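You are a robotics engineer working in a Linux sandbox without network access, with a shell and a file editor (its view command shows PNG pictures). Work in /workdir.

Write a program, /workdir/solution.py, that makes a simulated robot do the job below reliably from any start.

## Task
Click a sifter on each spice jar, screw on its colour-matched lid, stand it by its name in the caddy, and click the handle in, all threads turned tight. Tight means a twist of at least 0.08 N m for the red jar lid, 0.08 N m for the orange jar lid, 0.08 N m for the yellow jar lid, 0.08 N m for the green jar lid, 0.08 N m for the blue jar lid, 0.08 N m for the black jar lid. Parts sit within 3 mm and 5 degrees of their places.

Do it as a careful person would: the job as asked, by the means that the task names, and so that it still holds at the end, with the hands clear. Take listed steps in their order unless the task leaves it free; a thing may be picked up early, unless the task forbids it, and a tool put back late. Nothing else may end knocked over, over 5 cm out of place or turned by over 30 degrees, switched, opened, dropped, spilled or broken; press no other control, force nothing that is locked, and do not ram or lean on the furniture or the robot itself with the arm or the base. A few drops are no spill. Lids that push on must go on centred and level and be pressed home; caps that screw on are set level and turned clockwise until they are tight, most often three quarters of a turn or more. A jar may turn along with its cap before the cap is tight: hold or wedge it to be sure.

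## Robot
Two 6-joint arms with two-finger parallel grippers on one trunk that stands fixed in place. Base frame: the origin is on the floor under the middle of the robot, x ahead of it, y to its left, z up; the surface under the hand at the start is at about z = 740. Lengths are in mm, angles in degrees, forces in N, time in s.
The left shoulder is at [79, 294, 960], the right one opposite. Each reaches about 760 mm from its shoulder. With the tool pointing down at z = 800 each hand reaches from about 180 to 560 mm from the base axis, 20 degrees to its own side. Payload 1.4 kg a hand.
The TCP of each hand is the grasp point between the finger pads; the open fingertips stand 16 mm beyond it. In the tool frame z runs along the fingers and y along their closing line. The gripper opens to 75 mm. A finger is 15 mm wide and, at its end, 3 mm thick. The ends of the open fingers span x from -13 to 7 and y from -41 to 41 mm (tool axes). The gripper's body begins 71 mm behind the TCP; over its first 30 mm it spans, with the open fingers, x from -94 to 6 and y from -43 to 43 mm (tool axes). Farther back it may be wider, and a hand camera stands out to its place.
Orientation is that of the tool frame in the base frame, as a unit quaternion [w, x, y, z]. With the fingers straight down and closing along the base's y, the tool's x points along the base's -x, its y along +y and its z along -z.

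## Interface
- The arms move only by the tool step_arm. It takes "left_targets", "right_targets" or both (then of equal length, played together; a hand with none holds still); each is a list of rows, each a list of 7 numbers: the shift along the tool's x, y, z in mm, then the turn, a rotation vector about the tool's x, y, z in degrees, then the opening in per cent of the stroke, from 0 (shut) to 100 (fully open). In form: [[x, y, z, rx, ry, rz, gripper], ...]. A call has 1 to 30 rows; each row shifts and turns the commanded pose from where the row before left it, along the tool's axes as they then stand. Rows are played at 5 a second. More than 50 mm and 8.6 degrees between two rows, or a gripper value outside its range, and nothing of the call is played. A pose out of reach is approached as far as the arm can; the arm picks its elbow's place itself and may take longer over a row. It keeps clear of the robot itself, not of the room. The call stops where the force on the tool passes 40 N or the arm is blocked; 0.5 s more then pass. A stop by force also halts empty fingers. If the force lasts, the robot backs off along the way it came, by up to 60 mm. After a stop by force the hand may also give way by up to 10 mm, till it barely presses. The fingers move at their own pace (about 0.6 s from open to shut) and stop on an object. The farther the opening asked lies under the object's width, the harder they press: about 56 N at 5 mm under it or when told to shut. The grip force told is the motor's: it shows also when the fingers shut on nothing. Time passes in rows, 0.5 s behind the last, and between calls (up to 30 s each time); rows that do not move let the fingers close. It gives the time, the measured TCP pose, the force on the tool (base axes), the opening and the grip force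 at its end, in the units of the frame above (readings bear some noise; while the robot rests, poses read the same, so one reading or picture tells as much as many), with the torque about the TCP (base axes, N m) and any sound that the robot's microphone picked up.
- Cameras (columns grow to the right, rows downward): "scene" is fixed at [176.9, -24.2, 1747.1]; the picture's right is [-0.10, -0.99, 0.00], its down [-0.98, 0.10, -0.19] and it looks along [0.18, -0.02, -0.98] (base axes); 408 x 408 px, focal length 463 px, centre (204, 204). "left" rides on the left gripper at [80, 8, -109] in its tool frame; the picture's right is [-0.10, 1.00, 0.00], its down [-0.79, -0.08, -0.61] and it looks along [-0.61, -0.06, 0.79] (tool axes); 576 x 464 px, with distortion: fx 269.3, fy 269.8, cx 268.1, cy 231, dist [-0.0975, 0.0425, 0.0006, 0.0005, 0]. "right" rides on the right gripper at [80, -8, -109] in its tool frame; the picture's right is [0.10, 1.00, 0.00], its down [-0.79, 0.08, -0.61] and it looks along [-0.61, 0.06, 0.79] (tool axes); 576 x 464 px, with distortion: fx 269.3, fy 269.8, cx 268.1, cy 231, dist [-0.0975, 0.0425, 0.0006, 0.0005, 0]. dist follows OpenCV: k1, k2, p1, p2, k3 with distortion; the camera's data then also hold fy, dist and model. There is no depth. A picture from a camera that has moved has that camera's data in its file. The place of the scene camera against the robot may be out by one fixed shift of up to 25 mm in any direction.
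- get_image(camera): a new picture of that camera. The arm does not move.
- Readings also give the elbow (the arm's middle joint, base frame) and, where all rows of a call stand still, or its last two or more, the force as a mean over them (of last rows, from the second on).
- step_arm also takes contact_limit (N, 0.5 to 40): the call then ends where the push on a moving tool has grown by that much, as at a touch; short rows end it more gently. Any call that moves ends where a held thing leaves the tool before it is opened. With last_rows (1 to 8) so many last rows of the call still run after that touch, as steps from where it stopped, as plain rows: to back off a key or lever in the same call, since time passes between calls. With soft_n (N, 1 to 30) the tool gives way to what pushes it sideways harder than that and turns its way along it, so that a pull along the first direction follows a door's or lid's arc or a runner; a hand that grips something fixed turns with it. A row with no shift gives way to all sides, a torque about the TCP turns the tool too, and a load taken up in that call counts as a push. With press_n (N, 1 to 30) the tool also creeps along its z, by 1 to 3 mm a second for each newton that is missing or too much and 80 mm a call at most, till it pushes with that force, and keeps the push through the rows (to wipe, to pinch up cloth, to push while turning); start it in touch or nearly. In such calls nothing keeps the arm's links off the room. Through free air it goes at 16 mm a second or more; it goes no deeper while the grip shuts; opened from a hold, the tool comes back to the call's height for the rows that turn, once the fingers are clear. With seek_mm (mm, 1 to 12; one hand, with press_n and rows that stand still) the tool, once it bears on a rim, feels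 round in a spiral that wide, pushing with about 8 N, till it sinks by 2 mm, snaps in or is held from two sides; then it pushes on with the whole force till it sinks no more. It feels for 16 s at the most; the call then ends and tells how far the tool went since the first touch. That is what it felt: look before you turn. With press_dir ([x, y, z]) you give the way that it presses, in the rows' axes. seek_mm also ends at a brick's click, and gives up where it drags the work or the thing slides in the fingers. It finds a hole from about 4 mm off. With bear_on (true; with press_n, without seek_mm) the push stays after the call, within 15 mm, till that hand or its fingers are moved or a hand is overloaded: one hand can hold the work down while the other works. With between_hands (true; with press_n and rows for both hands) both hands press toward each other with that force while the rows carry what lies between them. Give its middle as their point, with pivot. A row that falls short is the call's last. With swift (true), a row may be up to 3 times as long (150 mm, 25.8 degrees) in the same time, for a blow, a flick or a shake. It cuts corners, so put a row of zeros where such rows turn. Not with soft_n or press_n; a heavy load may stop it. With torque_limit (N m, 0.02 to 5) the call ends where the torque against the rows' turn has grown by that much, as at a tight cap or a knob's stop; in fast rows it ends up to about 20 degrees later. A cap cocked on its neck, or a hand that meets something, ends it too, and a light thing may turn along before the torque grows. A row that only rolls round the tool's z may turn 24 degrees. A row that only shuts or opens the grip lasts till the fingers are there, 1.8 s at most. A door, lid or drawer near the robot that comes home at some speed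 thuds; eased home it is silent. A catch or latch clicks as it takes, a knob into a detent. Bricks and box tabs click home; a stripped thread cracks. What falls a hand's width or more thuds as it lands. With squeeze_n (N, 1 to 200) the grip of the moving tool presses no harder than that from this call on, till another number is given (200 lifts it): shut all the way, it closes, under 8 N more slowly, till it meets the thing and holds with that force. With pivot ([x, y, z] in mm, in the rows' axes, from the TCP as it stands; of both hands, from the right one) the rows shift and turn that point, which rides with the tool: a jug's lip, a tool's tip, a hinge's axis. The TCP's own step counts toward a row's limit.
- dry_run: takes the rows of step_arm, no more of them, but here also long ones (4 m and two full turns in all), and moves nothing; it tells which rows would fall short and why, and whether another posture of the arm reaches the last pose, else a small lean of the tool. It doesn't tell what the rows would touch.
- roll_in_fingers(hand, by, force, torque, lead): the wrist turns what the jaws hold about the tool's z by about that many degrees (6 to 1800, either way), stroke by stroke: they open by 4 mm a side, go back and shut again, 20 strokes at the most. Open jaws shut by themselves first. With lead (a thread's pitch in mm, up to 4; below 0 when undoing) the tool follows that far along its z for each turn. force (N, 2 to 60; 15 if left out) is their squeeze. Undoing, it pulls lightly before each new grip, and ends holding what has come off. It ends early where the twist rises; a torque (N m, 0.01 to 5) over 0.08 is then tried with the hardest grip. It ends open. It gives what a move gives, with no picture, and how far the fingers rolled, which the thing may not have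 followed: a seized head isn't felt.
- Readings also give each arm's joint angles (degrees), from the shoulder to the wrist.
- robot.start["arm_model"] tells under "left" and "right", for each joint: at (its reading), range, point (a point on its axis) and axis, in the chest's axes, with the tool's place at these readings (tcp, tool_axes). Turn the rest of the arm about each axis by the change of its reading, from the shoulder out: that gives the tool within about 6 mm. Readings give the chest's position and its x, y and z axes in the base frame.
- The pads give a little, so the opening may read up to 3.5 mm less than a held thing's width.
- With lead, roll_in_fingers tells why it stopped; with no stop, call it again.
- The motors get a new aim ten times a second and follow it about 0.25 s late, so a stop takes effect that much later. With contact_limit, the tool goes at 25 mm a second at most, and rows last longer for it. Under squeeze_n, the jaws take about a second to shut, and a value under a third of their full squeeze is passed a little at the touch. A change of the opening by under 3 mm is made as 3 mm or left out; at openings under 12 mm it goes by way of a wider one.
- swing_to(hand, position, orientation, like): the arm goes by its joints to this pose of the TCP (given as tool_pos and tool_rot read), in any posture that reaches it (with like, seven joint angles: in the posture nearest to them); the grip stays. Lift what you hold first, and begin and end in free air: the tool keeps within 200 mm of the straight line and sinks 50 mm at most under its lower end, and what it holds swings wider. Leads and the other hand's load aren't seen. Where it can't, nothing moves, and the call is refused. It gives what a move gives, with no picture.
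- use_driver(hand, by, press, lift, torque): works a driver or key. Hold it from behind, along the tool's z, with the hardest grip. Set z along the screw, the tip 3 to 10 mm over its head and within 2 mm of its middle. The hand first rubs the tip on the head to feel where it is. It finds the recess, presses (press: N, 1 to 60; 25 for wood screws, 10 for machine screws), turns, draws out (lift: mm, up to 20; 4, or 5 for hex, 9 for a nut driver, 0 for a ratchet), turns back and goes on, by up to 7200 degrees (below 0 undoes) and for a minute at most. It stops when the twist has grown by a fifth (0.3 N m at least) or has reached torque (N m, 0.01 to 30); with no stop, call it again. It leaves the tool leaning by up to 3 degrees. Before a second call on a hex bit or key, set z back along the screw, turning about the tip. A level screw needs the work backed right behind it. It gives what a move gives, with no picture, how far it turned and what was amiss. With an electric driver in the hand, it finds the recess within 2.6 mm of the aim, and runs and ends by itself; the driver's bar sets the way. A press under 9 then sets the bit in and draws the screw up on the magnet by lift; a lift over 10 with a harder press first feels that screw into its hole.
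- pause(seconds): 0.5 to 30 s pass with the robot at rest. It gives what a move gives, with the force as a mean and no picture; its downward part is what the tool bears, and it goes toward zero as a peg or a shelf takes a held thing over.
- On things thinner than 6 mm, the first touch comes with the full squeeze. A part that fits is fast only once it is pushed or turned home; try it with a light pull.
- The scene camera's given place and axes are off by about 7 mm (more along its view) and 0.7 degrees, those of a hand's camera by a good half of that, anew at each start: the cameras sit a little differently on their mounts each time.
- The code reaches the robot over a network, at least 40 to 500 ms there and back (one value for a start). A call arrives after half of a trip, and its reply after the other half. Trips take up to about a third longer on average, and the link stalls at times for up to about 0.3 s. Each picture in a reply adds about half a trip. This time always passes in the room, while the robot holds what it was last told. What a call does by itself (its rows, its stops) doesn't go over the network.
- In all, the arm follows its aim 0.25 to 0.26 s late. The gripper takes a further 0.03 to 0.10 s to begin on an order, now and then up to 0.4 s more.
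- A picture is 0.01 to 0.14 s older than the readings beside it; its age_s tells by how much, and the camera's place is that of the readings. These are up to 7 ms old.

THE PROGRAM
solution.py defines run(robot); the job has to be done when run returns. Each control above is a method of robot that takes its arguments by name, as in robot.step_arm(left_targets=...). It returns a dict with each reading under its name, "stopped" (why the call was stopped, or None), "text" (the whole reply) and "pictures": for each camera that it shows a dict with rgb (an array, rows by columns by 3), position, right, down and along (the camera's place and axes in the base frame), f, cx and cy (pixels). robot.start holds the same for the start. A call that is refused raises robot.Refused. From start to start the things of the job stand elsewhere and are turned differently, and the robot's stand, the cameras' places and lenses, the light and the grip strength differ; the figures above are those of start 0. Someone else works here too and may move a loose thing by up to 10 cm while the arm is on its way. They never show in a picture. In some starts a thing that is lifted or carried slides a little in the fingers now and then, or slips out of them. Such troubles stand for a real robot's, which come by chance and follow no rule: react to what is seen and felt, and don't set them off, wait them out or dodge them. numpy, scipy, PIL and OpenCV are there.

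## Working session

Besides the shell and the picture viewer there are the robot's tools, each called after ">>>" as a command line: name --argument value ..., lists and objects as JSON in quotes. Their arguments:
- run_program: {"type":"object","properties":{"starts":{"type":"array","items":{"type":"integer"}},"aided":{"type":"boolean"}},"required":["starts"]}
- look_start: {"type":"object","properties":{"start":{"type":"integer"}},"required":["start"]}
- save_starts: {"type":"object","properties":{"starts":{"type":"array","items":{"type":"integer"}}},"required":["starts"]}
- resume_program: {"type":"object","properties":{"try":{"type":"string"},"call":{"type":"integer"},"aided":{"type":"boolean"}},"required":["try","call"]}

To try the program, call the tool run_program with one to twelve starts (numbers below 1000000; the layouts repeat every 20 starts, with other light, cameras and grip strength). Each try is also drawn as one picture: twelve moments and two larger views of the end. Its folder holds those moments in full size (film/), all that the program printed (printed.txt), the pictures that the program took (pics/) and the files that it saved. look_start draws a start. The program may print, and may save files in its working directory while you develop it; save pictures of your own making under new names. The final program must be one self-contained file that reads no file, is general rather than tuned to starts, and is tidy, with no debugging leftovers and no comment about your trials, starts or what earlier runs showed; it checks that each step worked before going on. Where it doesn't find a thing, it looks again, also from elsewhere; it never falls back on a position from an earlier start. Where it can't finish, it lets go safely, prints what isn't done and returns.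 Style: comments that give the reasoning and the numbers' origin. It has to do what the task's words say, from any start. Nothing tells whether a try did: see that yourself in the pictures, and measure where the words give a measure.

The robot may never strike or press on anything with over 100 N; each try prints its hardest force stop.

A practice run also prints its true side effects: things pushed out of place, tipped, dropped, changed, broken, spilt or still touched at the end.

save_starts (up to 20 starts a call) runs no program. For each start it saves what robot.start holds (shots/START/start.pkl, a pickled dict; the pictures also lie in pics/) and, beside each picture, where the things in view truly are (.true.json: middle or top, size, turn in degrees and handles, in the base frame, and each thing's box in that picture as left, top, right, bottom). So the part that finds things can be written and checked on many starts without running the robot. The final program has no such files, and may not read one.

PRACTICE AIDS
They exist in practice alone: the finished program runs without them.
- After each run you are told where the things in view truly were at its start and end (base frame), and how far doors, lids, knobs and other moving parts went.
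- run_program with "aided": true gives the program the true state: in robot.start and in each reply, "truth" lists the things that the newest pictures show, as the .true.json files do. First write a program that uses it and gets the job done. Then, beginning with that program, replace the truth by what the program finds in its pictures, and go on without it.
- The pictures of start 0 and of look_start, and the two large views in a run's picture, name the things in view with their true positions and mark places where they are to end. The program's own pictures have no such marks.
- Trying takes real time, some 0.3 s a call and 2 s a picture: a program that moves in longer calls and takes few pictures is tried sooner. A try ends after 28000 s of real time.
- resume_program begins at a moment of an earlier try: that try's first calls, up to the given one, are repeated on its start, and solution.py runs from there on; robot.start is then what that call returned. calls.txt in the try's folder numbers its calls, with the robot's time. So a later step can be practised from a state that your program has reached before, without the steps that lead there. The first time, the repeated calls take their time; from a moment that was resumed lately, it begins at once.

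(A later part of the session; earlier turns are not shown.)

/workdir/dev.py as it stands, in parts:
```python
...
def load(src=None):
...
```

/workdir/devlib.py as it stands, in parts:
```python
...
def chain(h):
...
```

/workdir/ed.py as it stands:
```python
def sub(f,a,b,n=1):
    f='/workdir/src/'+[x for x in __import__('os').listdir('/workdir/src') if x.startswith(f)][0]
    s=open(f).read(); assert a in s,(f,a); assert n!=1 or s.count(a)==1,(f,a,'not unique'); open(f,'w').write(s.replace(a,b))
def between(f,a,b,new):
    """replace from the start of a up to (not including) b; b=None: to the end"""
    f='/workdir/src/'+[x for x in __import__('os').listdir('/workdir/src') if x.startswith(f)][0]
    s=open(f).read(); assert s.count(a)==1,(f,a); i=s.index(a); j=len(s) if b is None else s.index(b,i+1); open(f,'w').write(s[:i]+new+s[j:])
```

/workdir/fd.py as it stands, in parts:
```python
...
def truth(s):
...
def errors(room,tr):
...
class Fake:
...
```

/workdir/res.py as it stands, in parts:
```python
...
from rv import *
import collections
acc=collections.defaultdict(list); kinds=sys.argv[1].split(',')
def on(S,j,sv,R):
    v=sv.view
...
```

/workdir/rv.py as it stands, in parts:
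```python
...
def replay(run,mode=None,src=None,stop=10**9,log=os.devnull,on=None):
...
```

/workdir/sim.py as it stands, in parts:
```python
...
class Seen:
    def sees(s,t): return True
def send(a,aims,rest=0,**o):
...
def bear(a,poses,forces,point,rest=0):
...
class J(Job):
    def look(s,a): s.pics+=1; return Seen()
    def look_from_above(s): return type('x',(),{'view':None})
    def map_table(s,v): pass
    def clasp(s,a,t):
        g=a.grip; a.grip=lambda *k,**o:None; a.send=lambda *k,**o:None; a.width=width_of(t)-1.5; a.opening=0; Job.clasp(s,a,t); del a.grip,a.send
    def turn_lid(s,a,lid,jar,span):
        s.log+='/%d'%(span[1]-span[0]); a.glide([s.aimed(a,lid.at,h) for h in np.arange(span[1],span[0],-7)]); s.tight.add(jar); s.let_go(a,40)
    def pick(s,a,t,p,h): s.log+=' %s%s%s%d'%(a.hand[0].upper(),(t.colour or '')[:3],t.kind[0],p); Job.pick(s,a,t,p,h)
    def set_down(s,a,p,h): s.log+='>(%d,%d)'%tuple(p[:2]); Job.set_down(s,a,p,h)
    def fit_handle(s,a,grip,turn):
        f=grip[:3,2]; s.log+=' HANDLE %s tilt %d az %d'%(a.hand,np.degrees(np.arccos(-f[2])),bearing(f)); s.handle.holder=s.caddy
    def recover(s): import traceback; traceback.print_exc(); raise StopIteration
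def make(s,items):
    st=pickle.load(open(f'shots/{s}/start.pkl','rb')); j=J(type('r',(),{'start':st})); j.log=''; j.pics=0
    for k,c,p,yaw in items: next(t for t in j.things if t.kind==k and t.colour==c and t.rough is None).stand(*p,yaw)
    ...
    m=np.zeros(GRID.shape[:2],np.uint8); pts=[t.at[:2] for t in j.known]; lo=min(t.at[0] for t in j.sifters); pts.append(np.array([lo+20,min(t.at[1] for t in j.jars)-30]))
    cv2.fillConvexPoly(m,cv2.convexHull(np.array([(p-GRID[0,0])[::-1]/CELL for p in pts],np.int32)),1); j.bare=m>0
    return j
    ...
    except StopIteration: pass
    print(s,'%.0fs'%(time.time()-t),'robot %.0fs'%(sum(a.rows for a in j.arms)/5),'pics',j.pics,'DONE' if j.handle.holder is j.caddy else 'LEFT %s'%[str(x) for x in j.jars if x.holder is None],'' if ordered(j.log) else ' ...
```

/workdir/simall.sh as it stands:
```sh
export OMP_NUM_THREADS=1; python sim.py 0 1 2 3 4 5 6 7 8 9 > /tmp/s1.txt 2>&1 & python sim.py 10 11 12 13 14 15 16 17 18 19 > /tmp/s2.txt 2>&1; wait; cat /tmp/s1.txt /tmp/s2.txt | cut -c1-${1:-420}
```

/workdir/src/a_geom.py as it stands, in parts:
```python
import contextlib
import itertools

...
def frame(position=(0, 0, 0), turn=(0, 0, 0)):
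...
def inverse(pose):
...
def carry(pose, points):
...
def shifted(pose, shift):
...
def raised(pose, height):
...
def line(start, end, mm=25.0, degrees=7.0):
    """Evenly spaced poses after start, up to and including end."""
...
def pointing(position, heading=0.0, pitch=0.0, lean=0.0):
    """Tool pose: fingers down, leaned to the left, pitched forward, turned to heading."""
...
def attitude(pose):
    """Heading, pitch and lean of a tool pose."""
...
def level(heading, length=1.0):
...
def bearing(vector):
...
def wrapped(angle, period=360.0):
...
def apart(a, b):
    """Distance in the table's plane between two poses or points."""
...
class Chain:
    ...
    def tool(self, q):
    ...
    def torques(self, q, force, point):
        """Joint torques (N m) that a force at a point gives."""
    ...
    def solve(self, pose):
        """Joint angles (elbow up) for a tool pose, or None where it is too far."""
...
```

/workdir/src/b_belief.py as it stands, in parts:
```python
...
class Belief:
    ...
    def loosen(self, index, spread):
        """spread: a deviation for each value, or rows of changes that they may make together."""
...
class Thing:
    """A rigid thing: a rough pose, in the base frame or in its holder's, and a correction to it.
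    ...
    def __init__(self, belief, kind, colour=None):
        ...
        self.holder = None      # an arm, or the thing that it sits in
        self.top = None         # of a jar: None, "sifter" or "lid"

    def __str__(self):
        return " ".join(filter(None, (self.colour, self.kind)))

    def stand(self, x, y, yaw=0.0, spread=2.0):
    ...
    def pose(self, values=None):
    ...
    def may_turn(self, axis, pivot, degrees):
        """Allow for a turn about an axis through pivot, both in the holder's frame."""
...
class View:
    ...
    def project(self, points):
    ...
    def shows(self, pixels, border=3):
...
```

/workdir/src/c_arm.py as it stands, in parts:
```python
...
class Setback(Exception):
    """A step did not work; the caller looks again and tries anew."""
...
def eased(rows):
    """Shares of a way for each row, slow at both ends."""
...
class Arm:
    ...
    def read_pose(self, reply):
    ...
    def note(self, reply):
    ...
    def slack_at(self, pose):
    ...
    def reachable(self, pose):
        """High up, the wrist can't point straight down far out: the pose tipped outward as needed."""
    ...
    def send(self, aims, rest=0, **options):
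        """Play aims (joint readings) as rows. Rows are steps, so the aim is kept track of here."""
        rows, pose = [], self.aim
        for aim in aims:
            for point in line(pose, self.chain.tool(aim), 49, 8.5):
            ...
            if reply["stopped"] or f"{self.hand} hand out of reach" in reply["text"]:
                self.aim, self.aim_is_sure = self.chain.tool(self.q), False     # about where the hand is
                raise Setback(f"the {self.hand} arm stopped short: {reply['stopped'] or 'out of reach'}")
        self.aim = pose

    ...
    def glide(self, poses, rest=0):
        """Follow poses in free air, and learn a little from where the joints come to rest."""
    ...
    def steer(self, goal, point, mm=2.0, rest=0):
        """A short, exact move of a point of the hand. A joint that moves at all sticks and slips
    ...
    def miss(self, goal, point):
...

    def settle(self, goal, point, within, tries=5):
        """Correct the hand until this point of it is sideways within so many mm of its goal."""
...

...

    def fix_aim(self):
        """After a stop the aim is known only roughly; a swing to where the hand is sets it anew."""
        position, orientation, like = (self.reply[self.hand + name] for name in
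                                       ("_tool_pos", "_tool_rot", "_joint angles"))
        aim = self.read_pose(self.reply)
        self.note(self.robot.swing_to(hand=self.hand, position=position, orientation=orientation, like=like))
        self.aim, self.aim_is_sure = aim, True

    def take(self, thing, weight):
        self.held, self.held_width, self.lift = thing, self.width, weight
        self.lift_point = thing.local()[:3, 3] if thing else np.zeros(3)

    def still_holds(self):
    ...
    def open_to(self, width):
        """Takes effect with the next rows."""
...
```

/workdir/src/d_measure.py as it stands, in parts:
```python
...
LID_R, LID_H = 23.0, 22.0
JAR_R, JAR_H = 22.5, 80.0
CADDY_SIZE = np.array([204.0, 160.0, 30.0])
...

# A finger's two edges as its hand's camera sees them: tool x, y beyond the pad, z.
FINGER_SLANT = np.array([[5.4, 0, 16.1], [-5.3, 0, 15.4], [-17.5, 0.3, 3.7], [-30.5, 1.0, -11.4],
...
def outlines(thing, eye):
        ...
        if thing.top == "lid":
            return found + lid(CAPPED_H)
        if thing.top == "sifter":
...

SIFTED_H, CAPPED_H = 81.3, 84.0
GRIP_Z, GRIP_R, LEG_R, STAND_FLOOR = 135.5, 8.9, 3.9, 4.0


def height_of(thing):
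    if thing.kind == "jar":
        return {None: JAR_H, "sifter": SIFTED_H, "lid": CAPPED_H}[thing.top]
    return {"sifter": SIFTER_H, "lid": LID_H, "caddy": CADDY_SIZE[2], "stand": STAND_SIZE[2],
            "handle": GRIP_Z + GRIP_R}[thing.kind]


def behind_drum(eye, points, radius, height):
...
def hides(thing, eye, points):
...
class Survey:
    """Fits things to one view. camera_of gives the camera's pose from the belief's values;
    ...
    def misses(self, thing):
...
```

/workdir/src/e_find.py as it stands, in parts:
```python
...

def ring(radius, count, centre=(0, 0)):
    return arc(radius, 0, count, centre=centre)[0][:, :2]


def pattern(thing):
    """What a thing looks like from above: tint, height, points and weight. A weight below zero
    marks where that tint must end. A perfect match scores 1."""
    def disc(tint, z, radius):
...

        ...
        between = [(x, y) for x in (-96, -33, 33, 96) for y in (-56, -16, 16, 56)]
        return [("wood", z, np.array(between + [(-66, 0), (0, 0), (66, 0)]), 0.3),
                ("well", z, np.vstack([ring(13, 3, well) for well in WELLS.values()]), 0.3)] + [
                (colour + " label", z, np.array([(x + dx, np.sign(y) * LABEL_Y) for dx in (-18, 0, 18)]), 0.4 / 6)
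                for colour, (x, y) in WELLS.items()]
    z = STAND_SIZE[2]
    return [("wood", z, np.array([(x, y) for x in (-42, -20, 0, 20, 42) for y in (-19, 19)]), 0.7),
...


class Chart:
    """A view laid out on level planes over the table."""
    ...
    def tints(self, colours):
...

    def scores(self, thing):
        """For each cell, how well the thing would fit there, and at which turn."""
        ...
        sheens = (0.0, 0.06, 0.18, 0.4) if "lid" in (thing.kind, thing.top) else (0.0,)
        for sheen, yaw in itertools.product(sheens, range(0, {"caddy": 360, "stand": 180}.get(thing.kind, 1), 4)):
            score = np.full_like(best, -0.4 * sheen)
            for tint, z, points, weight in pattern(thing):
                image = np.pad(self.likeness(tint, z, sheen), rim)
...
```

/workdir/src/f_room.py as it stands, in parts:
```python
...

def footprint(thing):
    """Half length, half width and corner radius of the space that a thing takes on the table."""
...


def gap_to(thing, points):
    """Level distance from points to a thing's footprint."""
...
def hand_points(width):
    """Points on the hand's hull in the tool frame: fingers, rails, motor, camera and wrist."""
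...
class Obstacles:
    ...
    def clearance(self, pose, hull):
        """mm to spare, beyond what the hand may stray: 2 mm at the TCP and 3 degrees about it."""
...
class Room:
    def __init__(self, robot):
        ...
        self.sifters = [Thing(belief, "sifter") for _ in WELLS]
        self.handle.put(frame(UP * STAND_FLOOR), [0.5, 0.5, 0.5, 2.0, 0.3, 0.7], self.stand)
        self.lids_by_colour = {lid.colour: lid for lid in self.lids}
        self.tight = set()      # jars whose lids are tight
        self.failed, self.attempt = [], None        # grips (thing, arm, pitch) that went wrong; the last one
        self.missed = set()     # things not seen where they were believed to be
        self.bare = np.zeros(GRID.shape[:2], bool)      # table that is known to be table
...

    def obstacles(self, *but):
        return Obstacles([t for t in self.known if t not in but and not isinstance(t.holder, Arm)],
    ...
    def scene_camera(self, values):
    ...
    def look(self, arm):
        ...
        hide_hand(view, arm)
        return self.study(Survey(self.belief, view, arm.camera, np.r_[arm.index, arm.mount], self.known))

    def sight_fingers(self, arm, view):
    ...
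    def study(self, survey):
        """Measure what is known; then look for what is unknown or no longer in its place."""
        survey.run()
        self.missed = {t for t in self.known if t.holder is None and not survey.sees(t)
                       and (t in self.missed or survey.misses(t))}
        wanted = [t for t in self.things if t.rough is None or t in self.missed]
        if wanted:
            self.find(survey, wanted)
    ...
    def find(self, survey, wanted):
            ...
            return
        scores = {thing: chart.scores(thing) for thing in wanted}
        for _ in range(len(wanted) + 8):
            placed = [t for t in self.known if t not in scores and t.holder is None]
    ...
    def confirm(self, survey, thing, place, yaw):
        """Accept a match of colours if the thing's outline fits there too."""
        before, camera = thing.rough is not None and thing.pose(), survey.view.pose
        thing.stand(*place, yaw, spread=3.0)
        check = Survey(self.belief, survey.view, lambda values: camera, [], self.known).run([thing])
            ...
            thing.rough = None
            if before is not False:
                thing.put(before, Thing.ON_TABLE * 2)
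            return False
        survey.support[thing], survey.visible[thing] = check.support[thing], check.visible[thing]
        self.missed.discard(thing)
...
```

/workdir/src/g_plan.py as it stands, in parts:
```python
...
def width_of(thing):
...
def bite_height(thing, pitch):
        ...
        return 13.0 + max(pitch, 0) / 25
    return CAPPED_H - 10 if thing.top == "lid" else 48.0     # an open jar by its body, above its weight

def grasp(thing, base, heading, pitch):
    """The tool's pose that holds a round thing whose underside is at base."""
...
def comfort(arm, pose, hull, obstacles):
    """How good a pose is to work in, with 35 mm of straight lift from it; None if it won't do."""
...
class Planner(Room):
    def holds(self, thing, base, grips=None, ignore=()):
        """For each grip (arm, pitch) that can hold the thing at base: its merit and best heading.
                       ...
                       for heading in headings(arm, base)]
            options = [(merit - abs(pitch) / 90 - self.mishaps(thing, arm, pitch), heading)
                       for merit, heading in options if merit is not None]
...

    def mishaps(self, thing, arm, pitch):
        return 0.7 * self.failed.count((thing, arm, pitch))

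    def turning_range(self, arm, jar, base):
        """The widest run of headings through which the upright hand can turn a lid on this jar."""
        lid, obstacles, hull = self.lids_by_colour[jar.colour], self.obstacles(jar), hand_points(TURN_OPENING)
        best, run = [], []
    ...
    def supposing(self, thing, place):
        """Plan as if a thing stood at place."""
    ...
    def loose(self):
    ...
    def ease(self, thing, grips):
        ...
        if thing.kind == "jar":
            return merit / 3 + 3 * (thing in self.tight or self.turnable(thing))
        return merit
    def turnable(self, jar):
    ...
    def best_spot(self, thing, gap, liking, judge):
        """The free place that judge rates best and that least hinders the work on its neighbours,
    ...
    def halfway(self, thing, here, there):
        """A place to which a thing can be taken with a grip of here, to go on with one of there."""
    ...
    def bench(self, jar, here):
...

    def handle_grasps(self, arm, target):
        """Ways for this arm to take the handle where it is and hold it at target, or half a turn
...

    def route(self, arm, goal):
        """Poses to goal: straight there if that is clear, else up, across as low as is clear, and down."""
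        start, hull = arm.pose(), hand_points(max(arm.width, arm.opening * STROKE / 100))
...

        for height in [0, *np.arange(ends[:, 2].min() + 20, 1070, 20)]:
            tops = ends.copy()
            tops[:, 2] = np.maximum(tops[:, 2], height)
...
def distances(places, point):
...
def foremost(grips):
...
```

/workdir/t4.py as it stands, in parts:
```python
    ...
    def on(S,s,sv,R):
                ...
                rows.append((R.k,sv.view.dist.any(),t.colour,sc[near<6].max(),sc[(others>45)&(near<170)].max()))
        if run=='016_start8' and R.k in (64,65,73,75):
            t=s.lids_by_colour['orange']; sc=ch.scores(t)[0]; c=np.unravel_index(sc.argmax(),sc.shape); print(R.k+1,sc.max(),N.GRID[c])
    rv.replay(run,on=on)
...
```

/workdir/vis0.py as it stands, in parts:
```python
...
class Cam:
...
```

```bash
cd /workdir; sed -i 's/R.k in (64,65,73,75)/R.k in (65,66,74,76)/; s/print(R.k+1,sc.max(),N.GRID\[c\])/print(R.k,sc.max(),N.GRID[c],ch.plane(22.)[0][c],ch.table,ch.tints(ch.plane(22.)[0][c]))/' t4.py; OMP_NUM_THREADS=1 python t4.py 016_start8 | head -6
```

```text
65 0.35727292 [ 303. -198.] [236.32 215.02 173.22] [188.24 158.62 128.46] [-0.07 -0.01  0.26]
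the orange lid isn't to be seen in its place
66 0.6588582 [ 267. -171.] [229.06 127.54  75.04] [146.97 128.21 100.35] [ 0.42 -0.25  0.05]
74 0.8711994 [ 267. -174.] [252.04 182.3  105.85] [215.15 181.63 146.22] [ 0.15 -0.3  -0.05]
the orange lid isn't to be seen in its place
76 0.65646446 [ 267. -171.] [232.23 130.06  76.59] [149.86 130.57 102.  ] [ 0.41 -0.25  0.05]
```

>>> save_starts --starts '[20,21,22,23,24,25,26,27,28,29,30,31,32,33,34,35,36,37,38,39]'

```text
shots/20: start.pkl, pics/000_scene.true.json, pics/000_right.true.json, pics/000_left.true.json
shots/21: start.pkl, pics/000_scene.true.json, pics/000_right.true.json, pics/000_left.true.json
shots/22: start.pkl, pics/000_scene.true.json, pics/000_right.true.json, pics/000_left.true.json
shots/23: start.pkl, pics/000_scene.true.json, pics/000_right.true.json, pics/000_left.true.json
shots/24: start.pkl, pics/000_scene.true.json, pics/000_right.true.json, pics/000_left.true.json
shots/25: start.pkl, pics/000_scene.true.json, pics/000_right.true.json, pics/000_left.true.json
shots/26: start.pkl, pics/000_scene.true.json, pics/000_right.true.json, pics/000_left.true.json
shots/27: start.pkl, pics/000_scene.true.json, pics/000_right.true.json, pics/000_left.true.json
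shots/28: start.pkl, pics/000_scene.true.json, pics/000_right.true.json, pics/000_left.true.json
shots/29: start.pkl, pics/000_scene.true.json, pics/000_right.true.json, pics/000_left.true.json
shots/30: start.pkl, pics/000_scene.true.json, pics/000_right.true.json, pics/000_left.true.json
shots/31: start.pkl, pics/000_scene.true.json, pics/000_right.true.json, pics/000_left.true.json
shots/32: start.pkl, pics/000_scene.true.json, pics/000_right.true.json, pics/000_left.true.json
shots/33: start.pkl, pics/000_scene.true.json, pics/000_right.true.json, pics/000_left.true.json
shots/34: start.pkl, pics/000_scene.true.json, pics/000_right.true.json, pics/000_left.true.json
shots/35: start.pkl, pics/000_scene.true.json, pics/000_right.true.json, pics/000_left.true.json
shots/36: start.pkl, pics/000_scene.true.json, pics/000_right.true.json, pics/000_left.true.json
shots/37: start.pkl, pics/000_scene.true.json, pics/000_right.true.json, pics/000_left.true.json
shots/38: start.pkl, pics/000_scene.true.json, pics/000_right.true.json, pics/000_left.true.json
shots/39: start.pkl, pics/000_scene.true.json, pics/000_right.true.json, pics/000_left.true.json
```

>>> save_starts --starts '[40,41,42,43,44,45,46,47,48,49,50,51,52,53,54,55,56,57,58,59]'

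```text
shots/40: start.pkl, pics/000_scene.true.json, pics/000_right.true.json, pics/000_left.true.json
shots/41: start.pkl, pics/000_scene.true.json, pics/000_right.true.json, pics/000_left.true.json
shots/42: start.pkl, pics/000_scene.true.json, pics/000_right.true.json, pics/000_left.true.json
shots/43: start.pkl, pics/000_scene.true.json, pics/000_right.true.json, pics/000_left.true.json
shots/44: start.pkl, pics/000_scene.true.json, pics/000_right.true.json, pics/000_left.true.json
shots/45: start.pkl, pics/000_scene.true.json, pics/000_right.true.json, pics/000_left.true.json
shots/46: start.pkl, pics/000_scene.true.json, pics/000_right.true.json, pics/000_left.true.json
shots/47: start.pkl, pics/000_scene.true.json, pics/000_right.true.json, pics/000_left.true.json
shots/48: start.pkl, pics/000_scene.true.json, pics/000_right.true.json, pics/000_left.true.json
shots/49: start.pkl, pics/000_scene.true.json, pics/000_right.true.json, pics/000_left.true.json
shots/50: start.pkl, pics/000_scene.true.json, pics/000_right.true.json, pics/000_left.true.json
shots/51: start.pkl, pics/000_scene.true.json, pics/000_right.true.json, pics/000_left.true.json
shots/52: start.pkl, pics/000_scene.true.json, pics/000_right.true.json, pics/000_left.true.json
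shots/53: start.pkl, pics/000_scene.true.json, pics/000_right.true.json, pics/000_left.true.json
shots/54: start.pkl, pics/000_scene.true.json, pics/000_right.true.json, pics/000_left.true.json
shots/55: start.pkl, pics/000_scene.true.json, pics/000_right.true.json, pics/000_left.true.json
shots/56: start.pkl, pics/000_scene.true.json, pics/000_right.true.json, pics/000_left.true.json
shots/57: start.pkl, pics/000_scene.true.json, pics/000_right.true.json, pics/000_left.true.json
shots/58: start.pkl, pics/000_scene.true.json, pics/000_right.true.json, pics/000_left.true.json
shots/59: start.pkl, pics/000_scene.true.json, pics/000_right.true.json, pics/000_left.true.json
```

```bash
cd /workdir; cat > t6.py <<'EOF'
"""finder on start pictures of many starts: ghosts and wrong colours"""
from fd import *
L=pickle.load(open('layouts.pkl','rb'))
for s in map(int,sys.argv[1:]):
    st=pickle.load(open(f'shots/{s}/start.pkl','rb')); F=Fake(st,st['pictures']['scene']); room=Room(F); sv=room.look_from_above()
    e=errors(room,truth(s)); m=np.nanmedian(e,0); lay=L[s%20]; bad=[]
    for t in room.known:
        if t.kind=='handle': continue
        d=[(np.linalg.norm(t.at[:2]-m-p),k,c,y) for k,c,p,y in lay if k!='handle']; d,k,c,y=min(d,key=lambda x:x[0])
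        if d>8 or k!=t.kind or c!=t.colour or (k=='caddy' and abs(wrapped(y-bearing(t.pose()[:3,0])))>4): bad.append('%s@%s~%s %s %.0f sup%.2f'%(t,(t.at[:2]-m).round(),c,k,d,sv.support[t]))
    ch=Chart(sv.view); js=[j for j in room.jars if j in room.known]; sc={j:ch.scores(j)[0] for j in room.jars}; mg=[]
    for j in js:
        near=np.linalg.norm(GRID-j.at[:2],axis=-1)<6; v={o:sc[o][near].max() for o in room.jars}; o=max((o for o in v if o is not j),key=v.get); mg.append((round(float(v[j]-v[o]),2),j.colour,o.colour))
    print(s,'tab',ch.table.round(),'unk',[str(t)[:9] for t in room.things if t not in room.known and t.kind!='sifter'],len([t for t in room.sifters if t in room.known]),'minmargin',min(mg) if mg else '','BAD' if bad else '',bad or '',flush=True)
EOF
export OMP_NUM_THREADS=1; python t6.py $(seq 20 39) > /tmp/a.txt 2>&1 & python t6.py $(seq 40 59) > /tmp/b.txt 2>&1; wait; cat /tmp/a.txt /tmp/b.txt | cut -c1-260
```

```text
20 tab [144. 124.  93.] unk ['caddy', 'yellow ja', 'orange li'] 6 minmargin (0.21, 'orange', 'red')  
21 tab [151. 133. 105.] unk ['red lid'] 6 minmargin (0.15, 'orange', 'red') BAD ['stand@[669. 238.]~None stand 19 sup0.81', 'black jar@[ 593. -276.]~black jar 9 sup0.93', 'orange jar@[ 437. -304.]~orange jar 9 sup0.95', 'blue lid@[510. 251.]~blue lid 9 sup0.70
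22 tab [147. 125.  92.] unk [] 3 minmargin (0.07, 'orange', 'red') BAD ['black lid@[356. 287.]~red lid 70 sup0.92']
23 tab [144. 123.  94.] unk ['blue jar', 'yellow ja', 'black lid', 'red lid'] 5 minmargin (0.07, 'orange', 'red') BAD ['green jar@[ 624. -239.]~green jar 9 sup0.93']
24 tab [178. 152. 110.] unk [] 6 minmargin (0.1, 'orange', 'red')  
25 tab [140. 110.  86.] unk ['orange ja'] 2 minmargin (0.18, 'red', 'orange') BAD ['green jar@[ 498. -317.]~green jar 10 sup0.93', 'blue jar@[ 331. -301.]~blue jar 11 sup0.74', 'black jar@[ 227. -226.]~orange jar 10 sup0.66', 'red jar@[ 395. -341.]~red jar 11 
26 tab [166. 137. 104.] unk ['orange li'] 6 minmargin (0.17, 'orange', 'red')  
27 tab [162. 138. 101.] unk ['caddy', 'yellow ja', 'red lid', 'orange li'] 3 minmargin (0.09, 'orange', 'red')  
28 tab [134. 121.  99.] unk ['yellow ja', 'red lid'] 6 minmargin (0.06, 'orange', 'red') BAD ['green jar@[ 652. -274.]~green jar 9 sup0.74', 'black jar@[ 451. -468.]~black jar 8 sup0.91']
29 tab [161. 145. 124.] unk [] 6 minmargin (0.17, 'orange', 'red')  
30 tab [121. 105.  84.] unk ['yellow ja'] 5 minmargin (0.13, 'red', 'orange')  
31 tab [160. 143. 115.] unk [] 6 minmargin (0.09, 'orange', 'red') BAD ['stand@[569. 235.]~None stand 13 sup0.75', 'black jar@[ 522. -289.]~black jar 8 sup0.95', 'green lid@[391. 197.]~green lid 10 sup0.96', 'blue lid@[464. 216.]~blue lid 11 sup1.00', 'black l
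32 tab [126. 115.  96.] unk ['caddy'] 4 minmargin (0.14, 'orange', 'red') BAD ['stand@[408.   9.]~green lid 89 sup0.53', 'black lid@[291. 165.]~yellow lid 98 sup1.00']
33 tab [211. 176. 129.] unk [] 6 minmargin (0.1, 'orange', 'red')  
34 tab [187. 160. 125.] unk [] 6 minmargin (0.17, 'orange', 'red') BAD ['stand@[659. 225.]~None stand 11 sup0.69', 'black jar@[ 588. -300.]~black jar 9 sup1.00', 'red jar@[ 665. -178.]~red jar 8 sup0.95', 'green lid@[434. 203.]~green lid 8 sup1.00', 'blue lid@
35 tab [127. 112.  87.] unk ['orange ja', 'yellow ja', 'red lid', 'orange li'] 6 minmargin (0.16, 'red', 'orange')  
36 tab [129. 111.  85.] unk ['caddy', 'orange ja', 'orange li'] 4 minmargin (0.17, 'blue', 'black') BAD ['stand@[557. 265.]~None stand 10 sup0.84', 'green jar@[585. -31.]~green jar 9 sup0.92', 'black jar@[ 583. -239.]~black jar 10 sup0.91', 'red jar@[ 581. -15
37 tab [130. 115.  95.] unk ['yellow ja', 'red lid', 'orange li'] 5 minmargin (0.17, 'orange', 'red') BAD ['stand@[605. 189.]~None stand 8 sup0.72']
38 tab [138. 123.  96.] unk [] 6 minmargin (0.05, 'orange', 'red') BAD ['stand@[591. 242.]~None stand 11 sup0.69', 'black lid@[275. 264.]~black lid 9 sup1.00']
39 tab [137. 118.  92.] unk [] 6 minmargin (0.14, 'orange', 'red')  
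40 tab [149. 133. 106.] unk ['caddy', 'yellow ja', 'orange li'] 3 minmargin (0.15, 'orange', 'red') BAD ['stand@[574. 199.]~None stand 9 sup0.91', 'red lid@[383. 255.]~red lid 9 sup0.92']
41 tab [202. 173. 137.] unk [] 6 minmargin (0.15, 'orange', 'red')  
42 tab [146. 136. 113.] unk [] 6 minmargin (0.12, 'orange', 'red') BAD ['black lid@[354. 290.]~red lid 72 sup0.76']
43 tab [138. 120.  93.] unk ['caddy', 'yellow ja', 'red lid'] 5 minmargin (0.1, 'orange', 'red')  
44 tab [157. 139. 110.] unk [] 6 minmargin (0.12, 'orange', 'red')  
45 tab [143. 118.  89.] unk ['black jar'] 3 minmargin (0.17, 'orange', 'red') BAD ['green jar@[ 499. -318.]~green jar 10 sup0.95', 'blue jar@[ 331. -301.]~blue jar 10 sup0.85', 'red jar@[ 395. -341.]~red jar 11 sup0.92', 'orange jar@[ 227. -225.]~orange jar 10
46 tab [110.  95.  74.] unk ['green jar', 'blue jar', 'black jar', 'red jar', 'orange li'] 6 minmargin (0.16, 'orange', 'red')  
47 tab [155. 132. 102.] unk ['black lid'] 6 minmargin (0.07, 'orange', 'red') BAD ['black jar@[ 626. -386.]~black jar 10 sup0.96', 'orange lid@[435. 211.]~orange lid 9 sup0.98']
48 tab [149. 126.  95.] unk [] 6 minmargin (0.16, 'orange', 'red')  
49 tab [144. 131. 107.] unk [] 6 minmargin (0.13, 'orange', 'red')  
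50 tab [144. 127. 102.] unk ['yellow ja'] 6 minmargin (0.13, 'red', 'orange') BAD ['blue jar@[ 432. -386.]~blue jar 9 sup0.76', 'black jar@[ 578. -382.]~black jar 8 sup0.85', 'orange jar@[ 334. -471.]~orange jar 9 sup0.96', 'sifter@[173. 108.]~yellow lid 108 s
51 tab [156. 143. 127.] unk ['stand', 'handle'] 6 minmargin (0.09, 'orange', 'red') BAD ['green lid@[394. 195.]~green lid 9 sup1.00', 'blue lid@[467. 213.]~blue lid 10 sup0.98', 'black lid@[267. 315.]~black lid 13 sup1.00', 'red lid@[370. 282.]~red lid 11 sup0
52 tab [144. 128. 100.] unk ['green jar', 'yellow ja', 'red lid', 'orange li'] 4 minmargin (0.17, 'orange', 'red') BAD ['stand@[620. 131.]~orange lid 92 sup1.00', 'black lid@[287. 167.]~yellow lid 101 sup1.00']
53 tab [151. 119.  90.] unk ['stand', 'handle', 'black lid', 'red lid'] 4 minmargin (0.04, 'red', 'orange')  
54 tab [161. 147. 120.] unk [] 6 minmargin (0.17, 'orange', 'red')  
55 tab [150. 134. 108.] unk [] 6 minmargin (0.09, 'orange', 'red')  
56 tab [117. 107.  87.] unk ['caddy', 'red lid', 'orange li'] 3 minmargin (-0.01, 'orange', 'red')  
57 tab [174. 150. 118.] unk [] 6 minmargin (0.07, 'orange', 'red')  
58 tab [145. 135. 112.] unk ['red lid', 'orange li'] 6 minmargin (0.11, 'orange', 'red')  
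59 tab [135. 128. 111.] unk ['red lid'] 3 minmargin (0.07, 'orange', 'red')  
```

```bash
cd /workdir; cat > t5.py <<'EOF'
"""collect label / lid-side tints"""
import rv; from dev import *
N=load(); rows=[]
def sample(ch,sv,t,known):
    v=sv.view; eye=N.carry(N.inverse(t.pose()),v.eye); tw=np.arctan2(eye[1],eye[0]); near=np.arccos(min(1,23/max(1,np.hypot(*eye[:2]))))
    if near<.9: return
    zs=(32,36,40,44,48) if t.kind=='jar' else (4,8,12,16,19)
    p=N.carry(t.pose(),np.vstack([N.arc(22.5,z,9,tw,.65*near)[0] for z in zs])); px=v.project(p); k=v.shows(px)&((p-v.eye)@v.pose[:3,2]>30)
    for o in known:
        if o is not t: k&=~N.hides(o,v.eye,p)
    if k.sum()>=25: return ch.tints(v.sample(px)[k])
for run in sys.argv[1:]:
    def on(S,s,sv,R):
        ch=N.Chart(sv.view)
        if ch.table is None or not sv.view.dist.any(): return
        for t in s.known:
            if t.holder is None and t.kind in('jar','lid') and sv.sees(t):
                c=sample(ch,sv,t,s.known)
                if c is not None: rows.append((run,R.k,t.kind,t.colour,c))
    try: rv.replay(run,on=on,stop=200)
    except Exception as e: print(run,e)
pickle.dump(rows,open('lidcol.pkl','wb'))
EOF
OMP_NUM_THREADS=1 python t5.py 016_start8 016_start3 016_start6 015_start0 016_start13 | grep -v "to be seen"; python - <<'EOF'
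import pickle,numpy as np,cv2
rows=pickle.load(open('/workdir/lidcol.pkl','rb'))
CO={'red':(0,0,220),'orange':(0,140,255),'yellow':(0,200,200),'green':(0,160,0),'blue':(220,80,0),'black':(40,40,40)}
ims=[]
for kind in('jar','lid'):
    im=np.full((560,560,3),255,np.uint8); P=lambda t:(int(240+t[0]*200),int(240-t[1]*200))
    cv2.line(im,P((-2,0)),P((2,0)),(200,)*3); cv2.line(im,P((0,-2)),P((0,2)),(200,)*3)
    for r in rows:
        if r[2]==kind:
            c=r[4]; c=c[c[:,2]<=np.percentile(c[:,2],50)]; cv2.circle(im,P(np.median(c,0)),2,CO[r[3]],-1)
    ims.append(im)
    for col in CO: print(kind,col,np.median([np.median(r[4][r[4][:,2]<=np.median(r[4][:,2])],0) for r in rows if r[2]==kind and r[3]==col],0).round(2))
cv2.imwrite('/workdir/v/a.png',np.hstack(ims))
EOF
```

```text
the black jar has been moved
jar red [ 0.77  0.05 -0.79]
jar orange [ 0.5  -0.6  -0.55]
jar yellow [ 0.1  -0.97 -0.59]
jar green [-0.56 -0.32 -0.69]
jar blue [-0.34  0.6  -0.68]
jar black [-0.08  0.14 -1.18]
lid red [ 0.75 -0.   -1.02]
lid orange [ 0.48 -0.57 -0.81]
lid yellow [ 0.1  -0.84 -0.78]
lid green [-0.5  -0.34 -0.97]
lid blue [-0.34  0.6  -0.87]
lid black [-0.03  0.05 -1.38]
```

View /workdir/v/a.png

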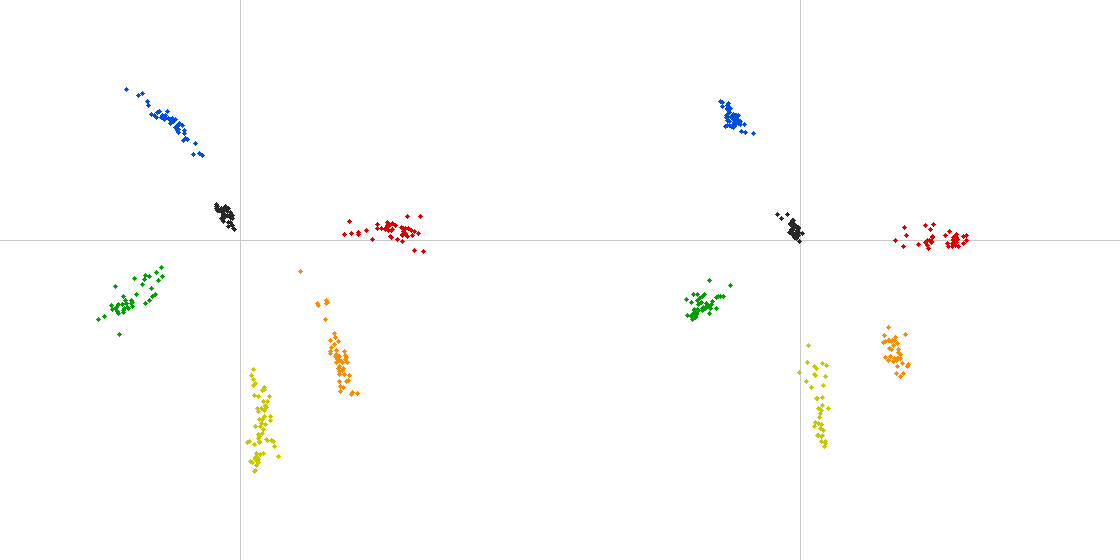

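```bash
cd /workdir; for r in 015_start0 015_start6 016_start3 016_start6 016_start8 016_start13; do echo $r $(grep -c " pic " runs/$r/log.txt); grep "MISSED\|MOVED" runs/$r/log.txt | cut -c1-170 | head -5; done; ./lg.sh 016_start8 1 150 | sed -n '278,305p'; ls runs/016_start8; cat lg.sh
```

```text
015_start0 50
[16|44]   pic 7 right n=16 sup=1.00 dhand [-5.7 -1.7 -0.4] MOVED caddy[4.2 0.7 0. ];green jar[ 4.7  0.6 -0. ];blue jar[4.8 0.5 0. ];black jar[5.1 0.7 0. ];red jar[4.8 0.7
[38|95]   pic 15 right n=1 sup=0.91 dhand [-0.3  0.5 -0.7] MOVED black jar[-86.9 -10.6   0. ] cpu 0.4
[177|338]   pic 42 left n=2 sup=0.97 dhand [-0.6 -0.2 -0.4] held 1.00 d[-0.2  0.   0.1  0.1 -0.5  0. ] MISSED green jar cpu 0.2
[181|344]   pic 43 left n=2 sup=0.89 dhand [-0.3  0.1 -0.5] MISSED green jar cpu 0.2
015_start6 15
[16|41]   pic 7 right n=16 sup=0.99 dhand [-5.2  6.1  0.1] MOVED caddy[ 6.2  0.2 -0. ];stand[5.6 0.6 0. ];green jar[6.9 0.5 0. ];blue jar[7. 0. 0.];black jar[7.  0.4 0. ]
016_start3 36
[16|41]   pic 7 right n=14 sup=0.99 dhand [-0.2 -1.5  0.2] MOVED caddy[ 7.3  2.8 -0. ];stand[6.7 3.2 0. ];green jar[7.8 3.2 0. ];blue jar[7.8 3.  0. ];black jar[8.2 2.9 0
016_start6 16
[16|42]   pic 7 right n=16 sup=0.99 dhand [-5.3  6.3 -0.2] MOVED caddy[ 6.3  0.1 -0. ];stand[ 5.7  0.5 -0. ];green jar[ 7.1  0.3 -0. ];blue jar[ 7.2 -0.3  0. ];black jar[
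016_start8 81
[16|46]   pic 7 right n=15 sup=1.00 dhand [-1.7  8.5 -0.2] MOVED caddy[ 9.3  0.1 -0. ];stand[8.7 0.4 0. ];green jar[9.9 0.4 0. ];blue jar[9.8 0.5 0. ];black jar[10.2  0. 
[401|830]   pic 65 right n=2 sup=0.50 dhand [ 0.3 -0.3  0. ] MISSED orange lid cpu 0.2
[403|835]   pic 66 scene n=12 sup=0.90 MISSED orange lid cpu 0.3
[515|1083]   pic 75 right n=1 sup=0.00 dhand [-0.1  0.  -0.1] MISSED orange lid cpu 0.1
[517|1088]   pic 76 scene n=10 sup=0.87 MISSED orange lid cpu 0.2
016_start13 15
[16|40]   pic 7 right n=17 sup=1.00 dhand [ 0.9  4.7 -0.5] MOVED caddy[11.5 -2.9  0. ];stand[11.  -2.7 -0. ];green jar[11.9 -2.8 -0. ];blue jar[12.2 -3.3  0. ];black jar[
[52|111]   pic 15 scene n=21 sup=0.94 MISSED handle cpu 0.7
[414|859] pic 69 right n=5 sup=0.99 dhand [0.1 0.2 0.3] held 1.00 d[ 0. 0. -0. -0. -0.1 0. ] cpu 0.2
[419|868] settled [0.4 0.9 0.1] rot [-0.2 0.2 0.6]
[421|872] bear F=4 miss [ 0.1 1.9 -0.3] z=66.7 hd=92 ft [-2.1 -0.2 2.6] tq=-0.010 w=44.3 
[421|872] turn_lid R blue lid blue jar (-108.6,91.4)
[422|875] bear F=8 miss [-0.1 1.9 0.1] z=66.3 hd=47 ft [-2.4 0.2 8. ] tq=0.040 w=44.3 
[423|878] bear F=8 miss [-0.3 1.5 0.2] z=66.1 hd=2 ft [-4.7 0.6 7. ] tq=0.020 w=44.3 
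[424|881] bear F=30 miss [-0.4 1. 2.7] z=68.3 hd=-43 ft [-0.6 -0.3 30.3] tq=0.030 w=44.3 
[425|884] bear F=30 miss [-0.9 1.5 -3.1] z=64.7 hd=-88 ft [-1.3 -0.5 29.2] tq=-0.050 w=44.3 
[426|886] bear F=30 miss [-1.4 2.2 -1. ] z=63.5 hd=-108 ft [-0.6 -0.1 29.6] tq=-0.030 w=44.3 
[427|888] bear F=0 miss [0.9 1. 0.5] z=64.1 hd=-108 ft [-0.3 -0.3 1.8] tq=0.060 w=44.3 
[432|902] settled [-0.1 1.6 -1.8] rot [0.1 0.3 0.2]
[434|905] clasped w=44.9 local [ 0.5 -0. 19.5]
[435|908] bear F=30 miss [ 2.8 0.5 -2. ] z=61.7 hd=47 ft [-2.6 -0.3 30. ] tq=0.050 w=44.5 
[436|910] bear F=30 miss [3.6 1.3 0.1] z=61.6 hd=32 ft [-2.7 -0.3 30.4] tq=0.060 w=44.5 
[437|913] bear F=30 miss [ 3.8 -1. 1.3] z=62.5 hd=-13 ft [-1.8 -0.1 30.1] tq=0.060 w=44.5 
[438|915] bear F=30 miss [ 3.8 -1.7 2. ] z=64.3 hd=-38 ft [-0.3 -0.4 30.3] tq=0.020 w=44.5 
[439|917] bear F=30 miss [ 3.3 -2.4 -0.2] z=63.8 hd=-63 ft [ 1.2 -0.4 29.6] tq=0.030 w=44.5 
[440|920] bear F=30 miss [ 3.1 -2.5 -0.7] z=62.8 hd=-88 ft [ 0.8 -0.3 29.5] tq=0.030 w=44.3 
[441|922] bear F=30 miss [ 1.9 -1. -3.1] z=59.6 hd=-109 ft [ 0.9 -0.3 29.2] tq=0.060 w=44.3 
[442|923] bear F=0 miss [ 0.3 -0.3 -0.2] z=59.4 hd=-109 ft [-3.1 0.8 0.3] tq=0.000 w=44.3 
[447|938] settled [ 0.9 1.6 -1.5] rot [-0. 0. 0.1]
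[449|941] clasped w=45.0 local [ 0.2 0. 21.5]
[450|943] bear F=30 miss [ 2.9 2.6 -1.4] z=57.8 hd=67 ft [-2.6 -0.7 29.7] tq=0.060 w=45.0 
[451|945] bear F=30 miss [ 3.5 0.4 -0.1] z=57.5 hd=43 ft [-2.9 0.1 30.1] tq=0.110 w=45.0 
[452|947] bear F=30 miss [ 5.5 0.2 -2.1] z=55.3 hd=29 ft [-1.8 -0.6 29.2] tq=0.150 w=44.7 
[453|950] bear F=30 miss [ 2. -2.7 -0.3] z=54.8 hd=14 ft [-1. -0.7 30.1] tq=0.190 w=44.7 
[454|951] bear F=0 miss [-0.2 0.6 -2. ] z=52.9 hd=13 ft [-1.8 0.3 0. ] tq=0.060 w=44.7 
[457|954] pic 70 right n=6 sup=0.93 dhand [ 0. 0.4 -0.3] cpu 0.2
ann
calls.pkl
calls.txt
film
film.png
log.txt
pics
printed.txt
solution.py
src.py
state
#!/bin/bash
tail -n +${2:-1} /workdir/runs/$1/log.txt | sed 's/, \[740.0, 820.0\]//; s/\.0,/,/g; s/\.0\]/]/g; s/  */ /g' | cut -c1-${3:-220}
```

```bash
cd /workdir; cp -r src src_bak_0600; cat > e7.py <<'EOF'
from ed import *
sub('a_','import contextlib\n','import collections\nimport contextlib\n')
sub('b_','''        self.top = None         # of a jar: None, "sifter" or "lid"
''','''        self.top = None         # of a jar: None, "sifter" or "lid"
        self.turned = 0.0       # of a jar: how many degrees its lid has been turned
        self.fast = False       # a jar's lid is tight, the handle has clicked in
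        self.votes = collections.Counter()      # the colours that close pictures have shown it to have
''')
# ---- arm
sub('c_','''        rows, pose = [], self.aim
''','''        if not self.aim_is_sure:
            self.fix_aim()
        rows, pose = [], self.aim
''')
sub('c_','''                self.aim, self.aim_is_sure = self.chain.tool(self.q), False     # about where the hand is
''','''                self.aim = self.chain.tool(self.q)
                self.aim_is_sure = "commanded pose is now the measured one" in reply["text"]
''')
sub('c_','''    def settle(self, goal, point, within, tries=5):''','''    def settle(self, goal, point, within, tries):''')
between('c_','    def fix_aim(self):','    def take(','''    def fix_aim(self):
        """After a stop the aim is known only roughly; a swing to where the hand is sets it anew."""
        position, orientation, like = (self.reply[self.hand + name] for name in
                                       ("_tool_pos", "_tool_rot", "_joint angles"))
        self.aim, self.aim_is_sure = self.read_pose(self.reply), True
        with contextlib.suppress(self.robot.Refused):
            self.note(self.robot.swing_to(hand=self.hand, position=position, orientation=orientation, like=like))

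    def has_clicked(self):
        return "snap" in self.heard or "click" in self.heard

''')
# ---- shapes
sub('d_','''

SIFTED_H, CAPPED_H = 81.3, 84.0
GRIP_Z, GRIP_R, LEG_R, STAND_FLOOR = 135.5, 8.9, 3.9, 4.0


def height_of(thing):
    if thing.kind == "jar":
        return {None: JAR_H, "sifter": SIFTED_H, "lid": CAPPED_H}[thing.top]
''','''

def height_of(thing):
    if thing.kind == "jar":
        capped = max(CAPPED_H, LID_RESTS + LID_H - THREAD_PITCH * thing.turned / 360)
        return {None: JAR_H, "sifter": SIFTED_H, "lid": capped}[thing.top]
''')
sub('d_','lid(CAPPED_H)','lid(height_of(thing))')
between('d_','JAR_R, JAR_H =','# A finger','''JAR_H, SIFTED_H, CAPPED_H = 80.0, 81.3, 84.0    # a jar: bare, with its sifter, with its lid tight
SIFTER_RESTS, LID_RESTS = 73.0, 67.0    # their undersides when laid on a jar, before the click or turn
THREAD_PITCH = 4.0                      # so a lid comes down on its seat after 450 degrees
CADDY_SIZE = np.array([204.0, 160.0, 30.0])
WELL_R, WELL_FLOOR = 23.3, 8.0
# Where each spice's name stands in the caddy; a name's label has the colour of its jar's label and lid.
WELLS = {"green": (-66, 36), "blue": (0, 36), "black": (66, 36),            # thyme, garlic, pepper
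         "red": (-66, -36), "orange": (0, -36), "yellow": (66, -36)}        # paprika, cayenne, curry
LABEL_Y, LABEL_SIZE = 69.3, np.array([52.0, 15.0])
STAND_SIZE, STAND_FLOOR = np.array([96.0, 52.0, 22.0]), 4.0
GRIP_Z, GRIP_R, LEG_X, LEG_R = 135.5, 8.9, 33.0, 3.9        # the handle
HANDLE_RESTS, HANDLE_FLOOR = 9.0, 7.0   # its legs' ends in the caddy, before and after the click

''')
# ---- finder
sub('e_','''

def ring(''','''
# The first two values of the tint of a jar's label or a lid's side, which don't catch the glare.
HUES = {"red": (0.76, 0.03), "orange": (0.49, -0.58), "yellow": (0.1, -0.9),
        "green": (-0.53, -0.33), "blue": (-0.34, 0.6), "black": (-0.06, 0.1)}


def ring(''')
sub('e_','def pattern(thing):','def pattern(thing, filled):')
sub('e_','''    marks where that tint must end. A perfect match scores 1."""''','''    marks where that tint must end. A perfect match scores 1. filled: the caddy's wells with jars."""''')
sub('e_','''        return [("wood", z, np.array(between + [(-66, 0), (0, 0), (66, 0)]), 0.3),
                ("well", z, np.vstack([ring(13, 3, well) for well in WELLS.values()]), 0.3)] + [
                (colour + " label", z, np.array([(x + dx, np.sign(y) * LABEL_Y) for dx in (-18, 0, 18)]), 0.4 / 6)
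                for colour, (x, y) in WELLS.items()]
''','''        parts = [("wood", z, np.array(between + [(-66, 0), (0, 0), (66, 0)]), 0.3)]
        for colour, (x, y) in WELLS.items():
            label = np.array([(x + dx, np.sign(y) * LABEL_Y) for dx in (-18, 0, 18)])
            if colour in filled:
                parts += [(colour + " lid", WELL_FLOOR + CAPPED_H, ring(17, 6, (x, y)), 0.7 / 6)]
            else:
                parts += [("well", z, ring(13, 3, (x, y)), 0.3 / 6), (colour + " label", z, label, 0.4 / 6)]
        return parts
''')
sub('e_','def scores(self, thing):','def scores(self, thing, filled):')
sub('e_','''        for sheen, yaw in itertools.product(sheens, range(0, {"caddy": 360, "stand": 180}.get(thing.kind, 1), 4)):
''','''        yaws = range(0, {"caddy": 360, "stand": 180}.get(thing.kind, 1), 4)
        for sheen, yaw in itertools.product(sheens, yaws):
''')
sub('e_','in pattern(thing):','in pattern(thing, filled):')
open('src/e_find.py','a').write('''
    def colour_of(self, thing, others):
        """The colour of a jar's label or a lid's side, or None if too little of it shows."""
        view, pose = self.view, thing.pose()
        eye = carry(inverse(pose), view.eye)
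        heights = np.linspace(32, 48, 5) if thing.kind == "jar" else np.linspace(4, 19, 5)
        points = carry(pose, np.vstack([arc(22.5, z, 9, np.arctan2(eye[1], eye[0]), 0.7)[0] for z in heights]))
        pixels = view.project(points)
        shown = view.shows(pixels) & ~np.any([hides(o, view.eye, points) for o in others if o is not thing], 0)
        if shown.sum() < 25 or np.hypot(*eye[:2]) < 45:
            return None
        tints = self.tints(view.sample(pixels)[shown])
        hue = np.median(tints[tints[:, 2] <= np.median(tints[:, 2]), :2], 0)      # without the white lettering
        return min(HUES, key=lambda colour: np.linalg.norm(hue - HUES[colour]))
''')
# ---- room
sub('f_','''        self.lids_by_colour = {lid.colour: lid for lid in self.lids}
        self.tight = set()      # jars whose lids are tight
        self.failed, self.attempt = [], None        # grips (thing, arm, pitch) that went wrong; the last one
''','''        self.all_lids = list(self.lids)     # self.lids and self.sifters hold those not yet on a jar
        self.attempt = None     # the grip in use: thing, arm, heading and pitch
        self.failed = []        # the grips with which something went wrong
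''')
sub('f_','''    def obstacles(self, *but):''','''    def lid_of(self, jar):
        return next(lid for lid in self.all_lids if lid.colour == jar.colour)

    def obstacles(self, *but):''')
sub('f_','''        return self.study(Survey(self.belief, view, arm.camera, np.r_[arm.index, arm.mount], self.known))
''','''        survey = self.study(Survey(self.belief, view, arm.camera, np.r_[arm.index, arm.mount], self.known))
        chart = Chart(view)
        for thing in self.jars + self.lids if chart.table is not None else ():
            if thing.holder is None and thing in survey.things and survey.sees(thing):
                thing.votes[chart.colour_of(thing, survey.things)] += 1
        return survey

    def sort_colours(self):
        """From above, paprika and cayenne look much alike: go by what the close pictures have shown."""
        for group in [jar for jar in self.jars if jar.top != "lid"], self.lids:
            def merit(colours):
                return sum(t.votes[colour] + (t.colour == colour) / 2 for t, colour in zip(group, colours))

            for thing, colour in zip(group, max(itertools.permutations([t.colour for t in group]), key=merit)):
                thing.colour = colour
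''')
sub('f_','''        self.missed = {t for t in self.known if t.holder is None and not survey.sees(t)
                       and (t in self.missed or survey.misses(t))}
        wanted = [t for t in self.things if t.rough is None or t in self.missed]
''','''        self.missed = {t for t in self.known if not survey.sees(t)
                       and (t in self.missed or t.holder is None and survey.misses(t))}
        wanted = [t for t in self.things if t is not self.handle and (t.rough is None or t in self.missed)]
''')
sub('f_','''        scores = {thing: chart.scores(thing) for thing in wanted}
''','''        filled = [jar.colour for jar in self.jars if jar.holder is self.caddy]
        scores = {thing: chart.scores(thing, filled) for thing in wanted}
''')
sub('f_','''        before, camera = thing.rough is not None and thing.pose(), survey.view.pose
''','''        before, camera = (thing.rough is not None and thing.local(), thing.holder), survey.view.pose
''')
sub('f_','''            if before is not False:
                thing.put(before, Thing.ON_TABLE * 2)
            return False
''','''            if before[0] is not False:
                thing.put(before[0], Thing.ON_TABLE * 2, before[1])
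            return False
        thing.votes.clear()
''')
# ---- planner
sub('g_','if thing.top == "lid" else 48.0     # an open jar by its body, above its weight','if thing.fast else 48.0       # an open jar by its body, above its weight')
sub('g_','self.mishaps(thing, arm, pitch), heading)','self.mishaps(thing, arm, heading, pitch), heading)')
between('g_','    def mishaps(','    def turning_range','''    def mishaps(self, thing, arm, heading, pitch):
        """What has gone wrong with a grip speaks against it, and against those like it."""
        return sum(0.7 for failed in self.failed if failed[:2] == (thing, arm)
                   and abs(wrapped(failed[2] - heading)) < 45 and abs(failed[3] - pitch) < 15)

''')
sub('g_','self.lids_by_colour[jar.colour]','self.lid_of(jar)',2)
sub('g_','(thing in self.tight or self.turnable(thing))','(thing.fast or self.turnable(thing))')
between('g_','    def handle_grasps(','    def route(','''    def handle_grasps(self, arm):
        """Ways for this arm to take the handle where it is and hold it in the caddy, either way round:
        merit, the tool's pose in the handle's frame, and the handle's in the caddy's. The bar is round,
        so the fingers may come from any side as long as they close across it."""
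        handle, found = self.handle, []
        hull, obstacles, source = hand_points(width_of(handle) + 2 * SPARE), self.obstacles(handle), handle.pose()
        seats = [frame(UP * HANDLE_FLOOR, [0, 0, turn]) for turn in (0, 180)]
        if handle.holder is self.caddy:
            seats = [handle.rough]
        for azimuth, tilt, sign in itertools.product(range(0, 360, 8), range(0, 61, 6), (1, -1)):
            fingers = level(azimuth, np.sin(np.radians(tilt))) - UP * np.cos(np.radians(tilt))
            across = sign * np.cross([1, 0, 0], fingers) / np.hypot(*fingers[1:])
            grip = frame(UP * GRIP_Z, np.c_[np.cross(across, fingers), across, fingers]) @ frame(-BITE)
            taking = comfort(arm, source @ grip, hull, obstacles)
            for seat in seats if taking is not None else ():
                pose = self.caddy.pose() @ seat @ grip
                setting = comfort(arm, pose, hull, obstacles)
                if setting is None or handle.holder is self.stand and arm.slack_at(raised(pose, CAPPED_H + 15)) < SLACK:
                    continue
                # The camera should have both legs' ends well in its picture, and the soft wrist
                # should bear little of the push (its lever in m).
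                ends = carry(inverse(grip @ arm.camera_mount), [[-LEG_X, 0, 0], [LEG_X, 0, 0]])
                outside = np.maximum(np.abs(ends[:, :2] / ends[:, 2:]) - [0.8, 0.7], 0).max()
                lever = np.abs(arm.chain.torques(arm.chain.solve(pose), UP, self.caddy.at)[3:]).max()
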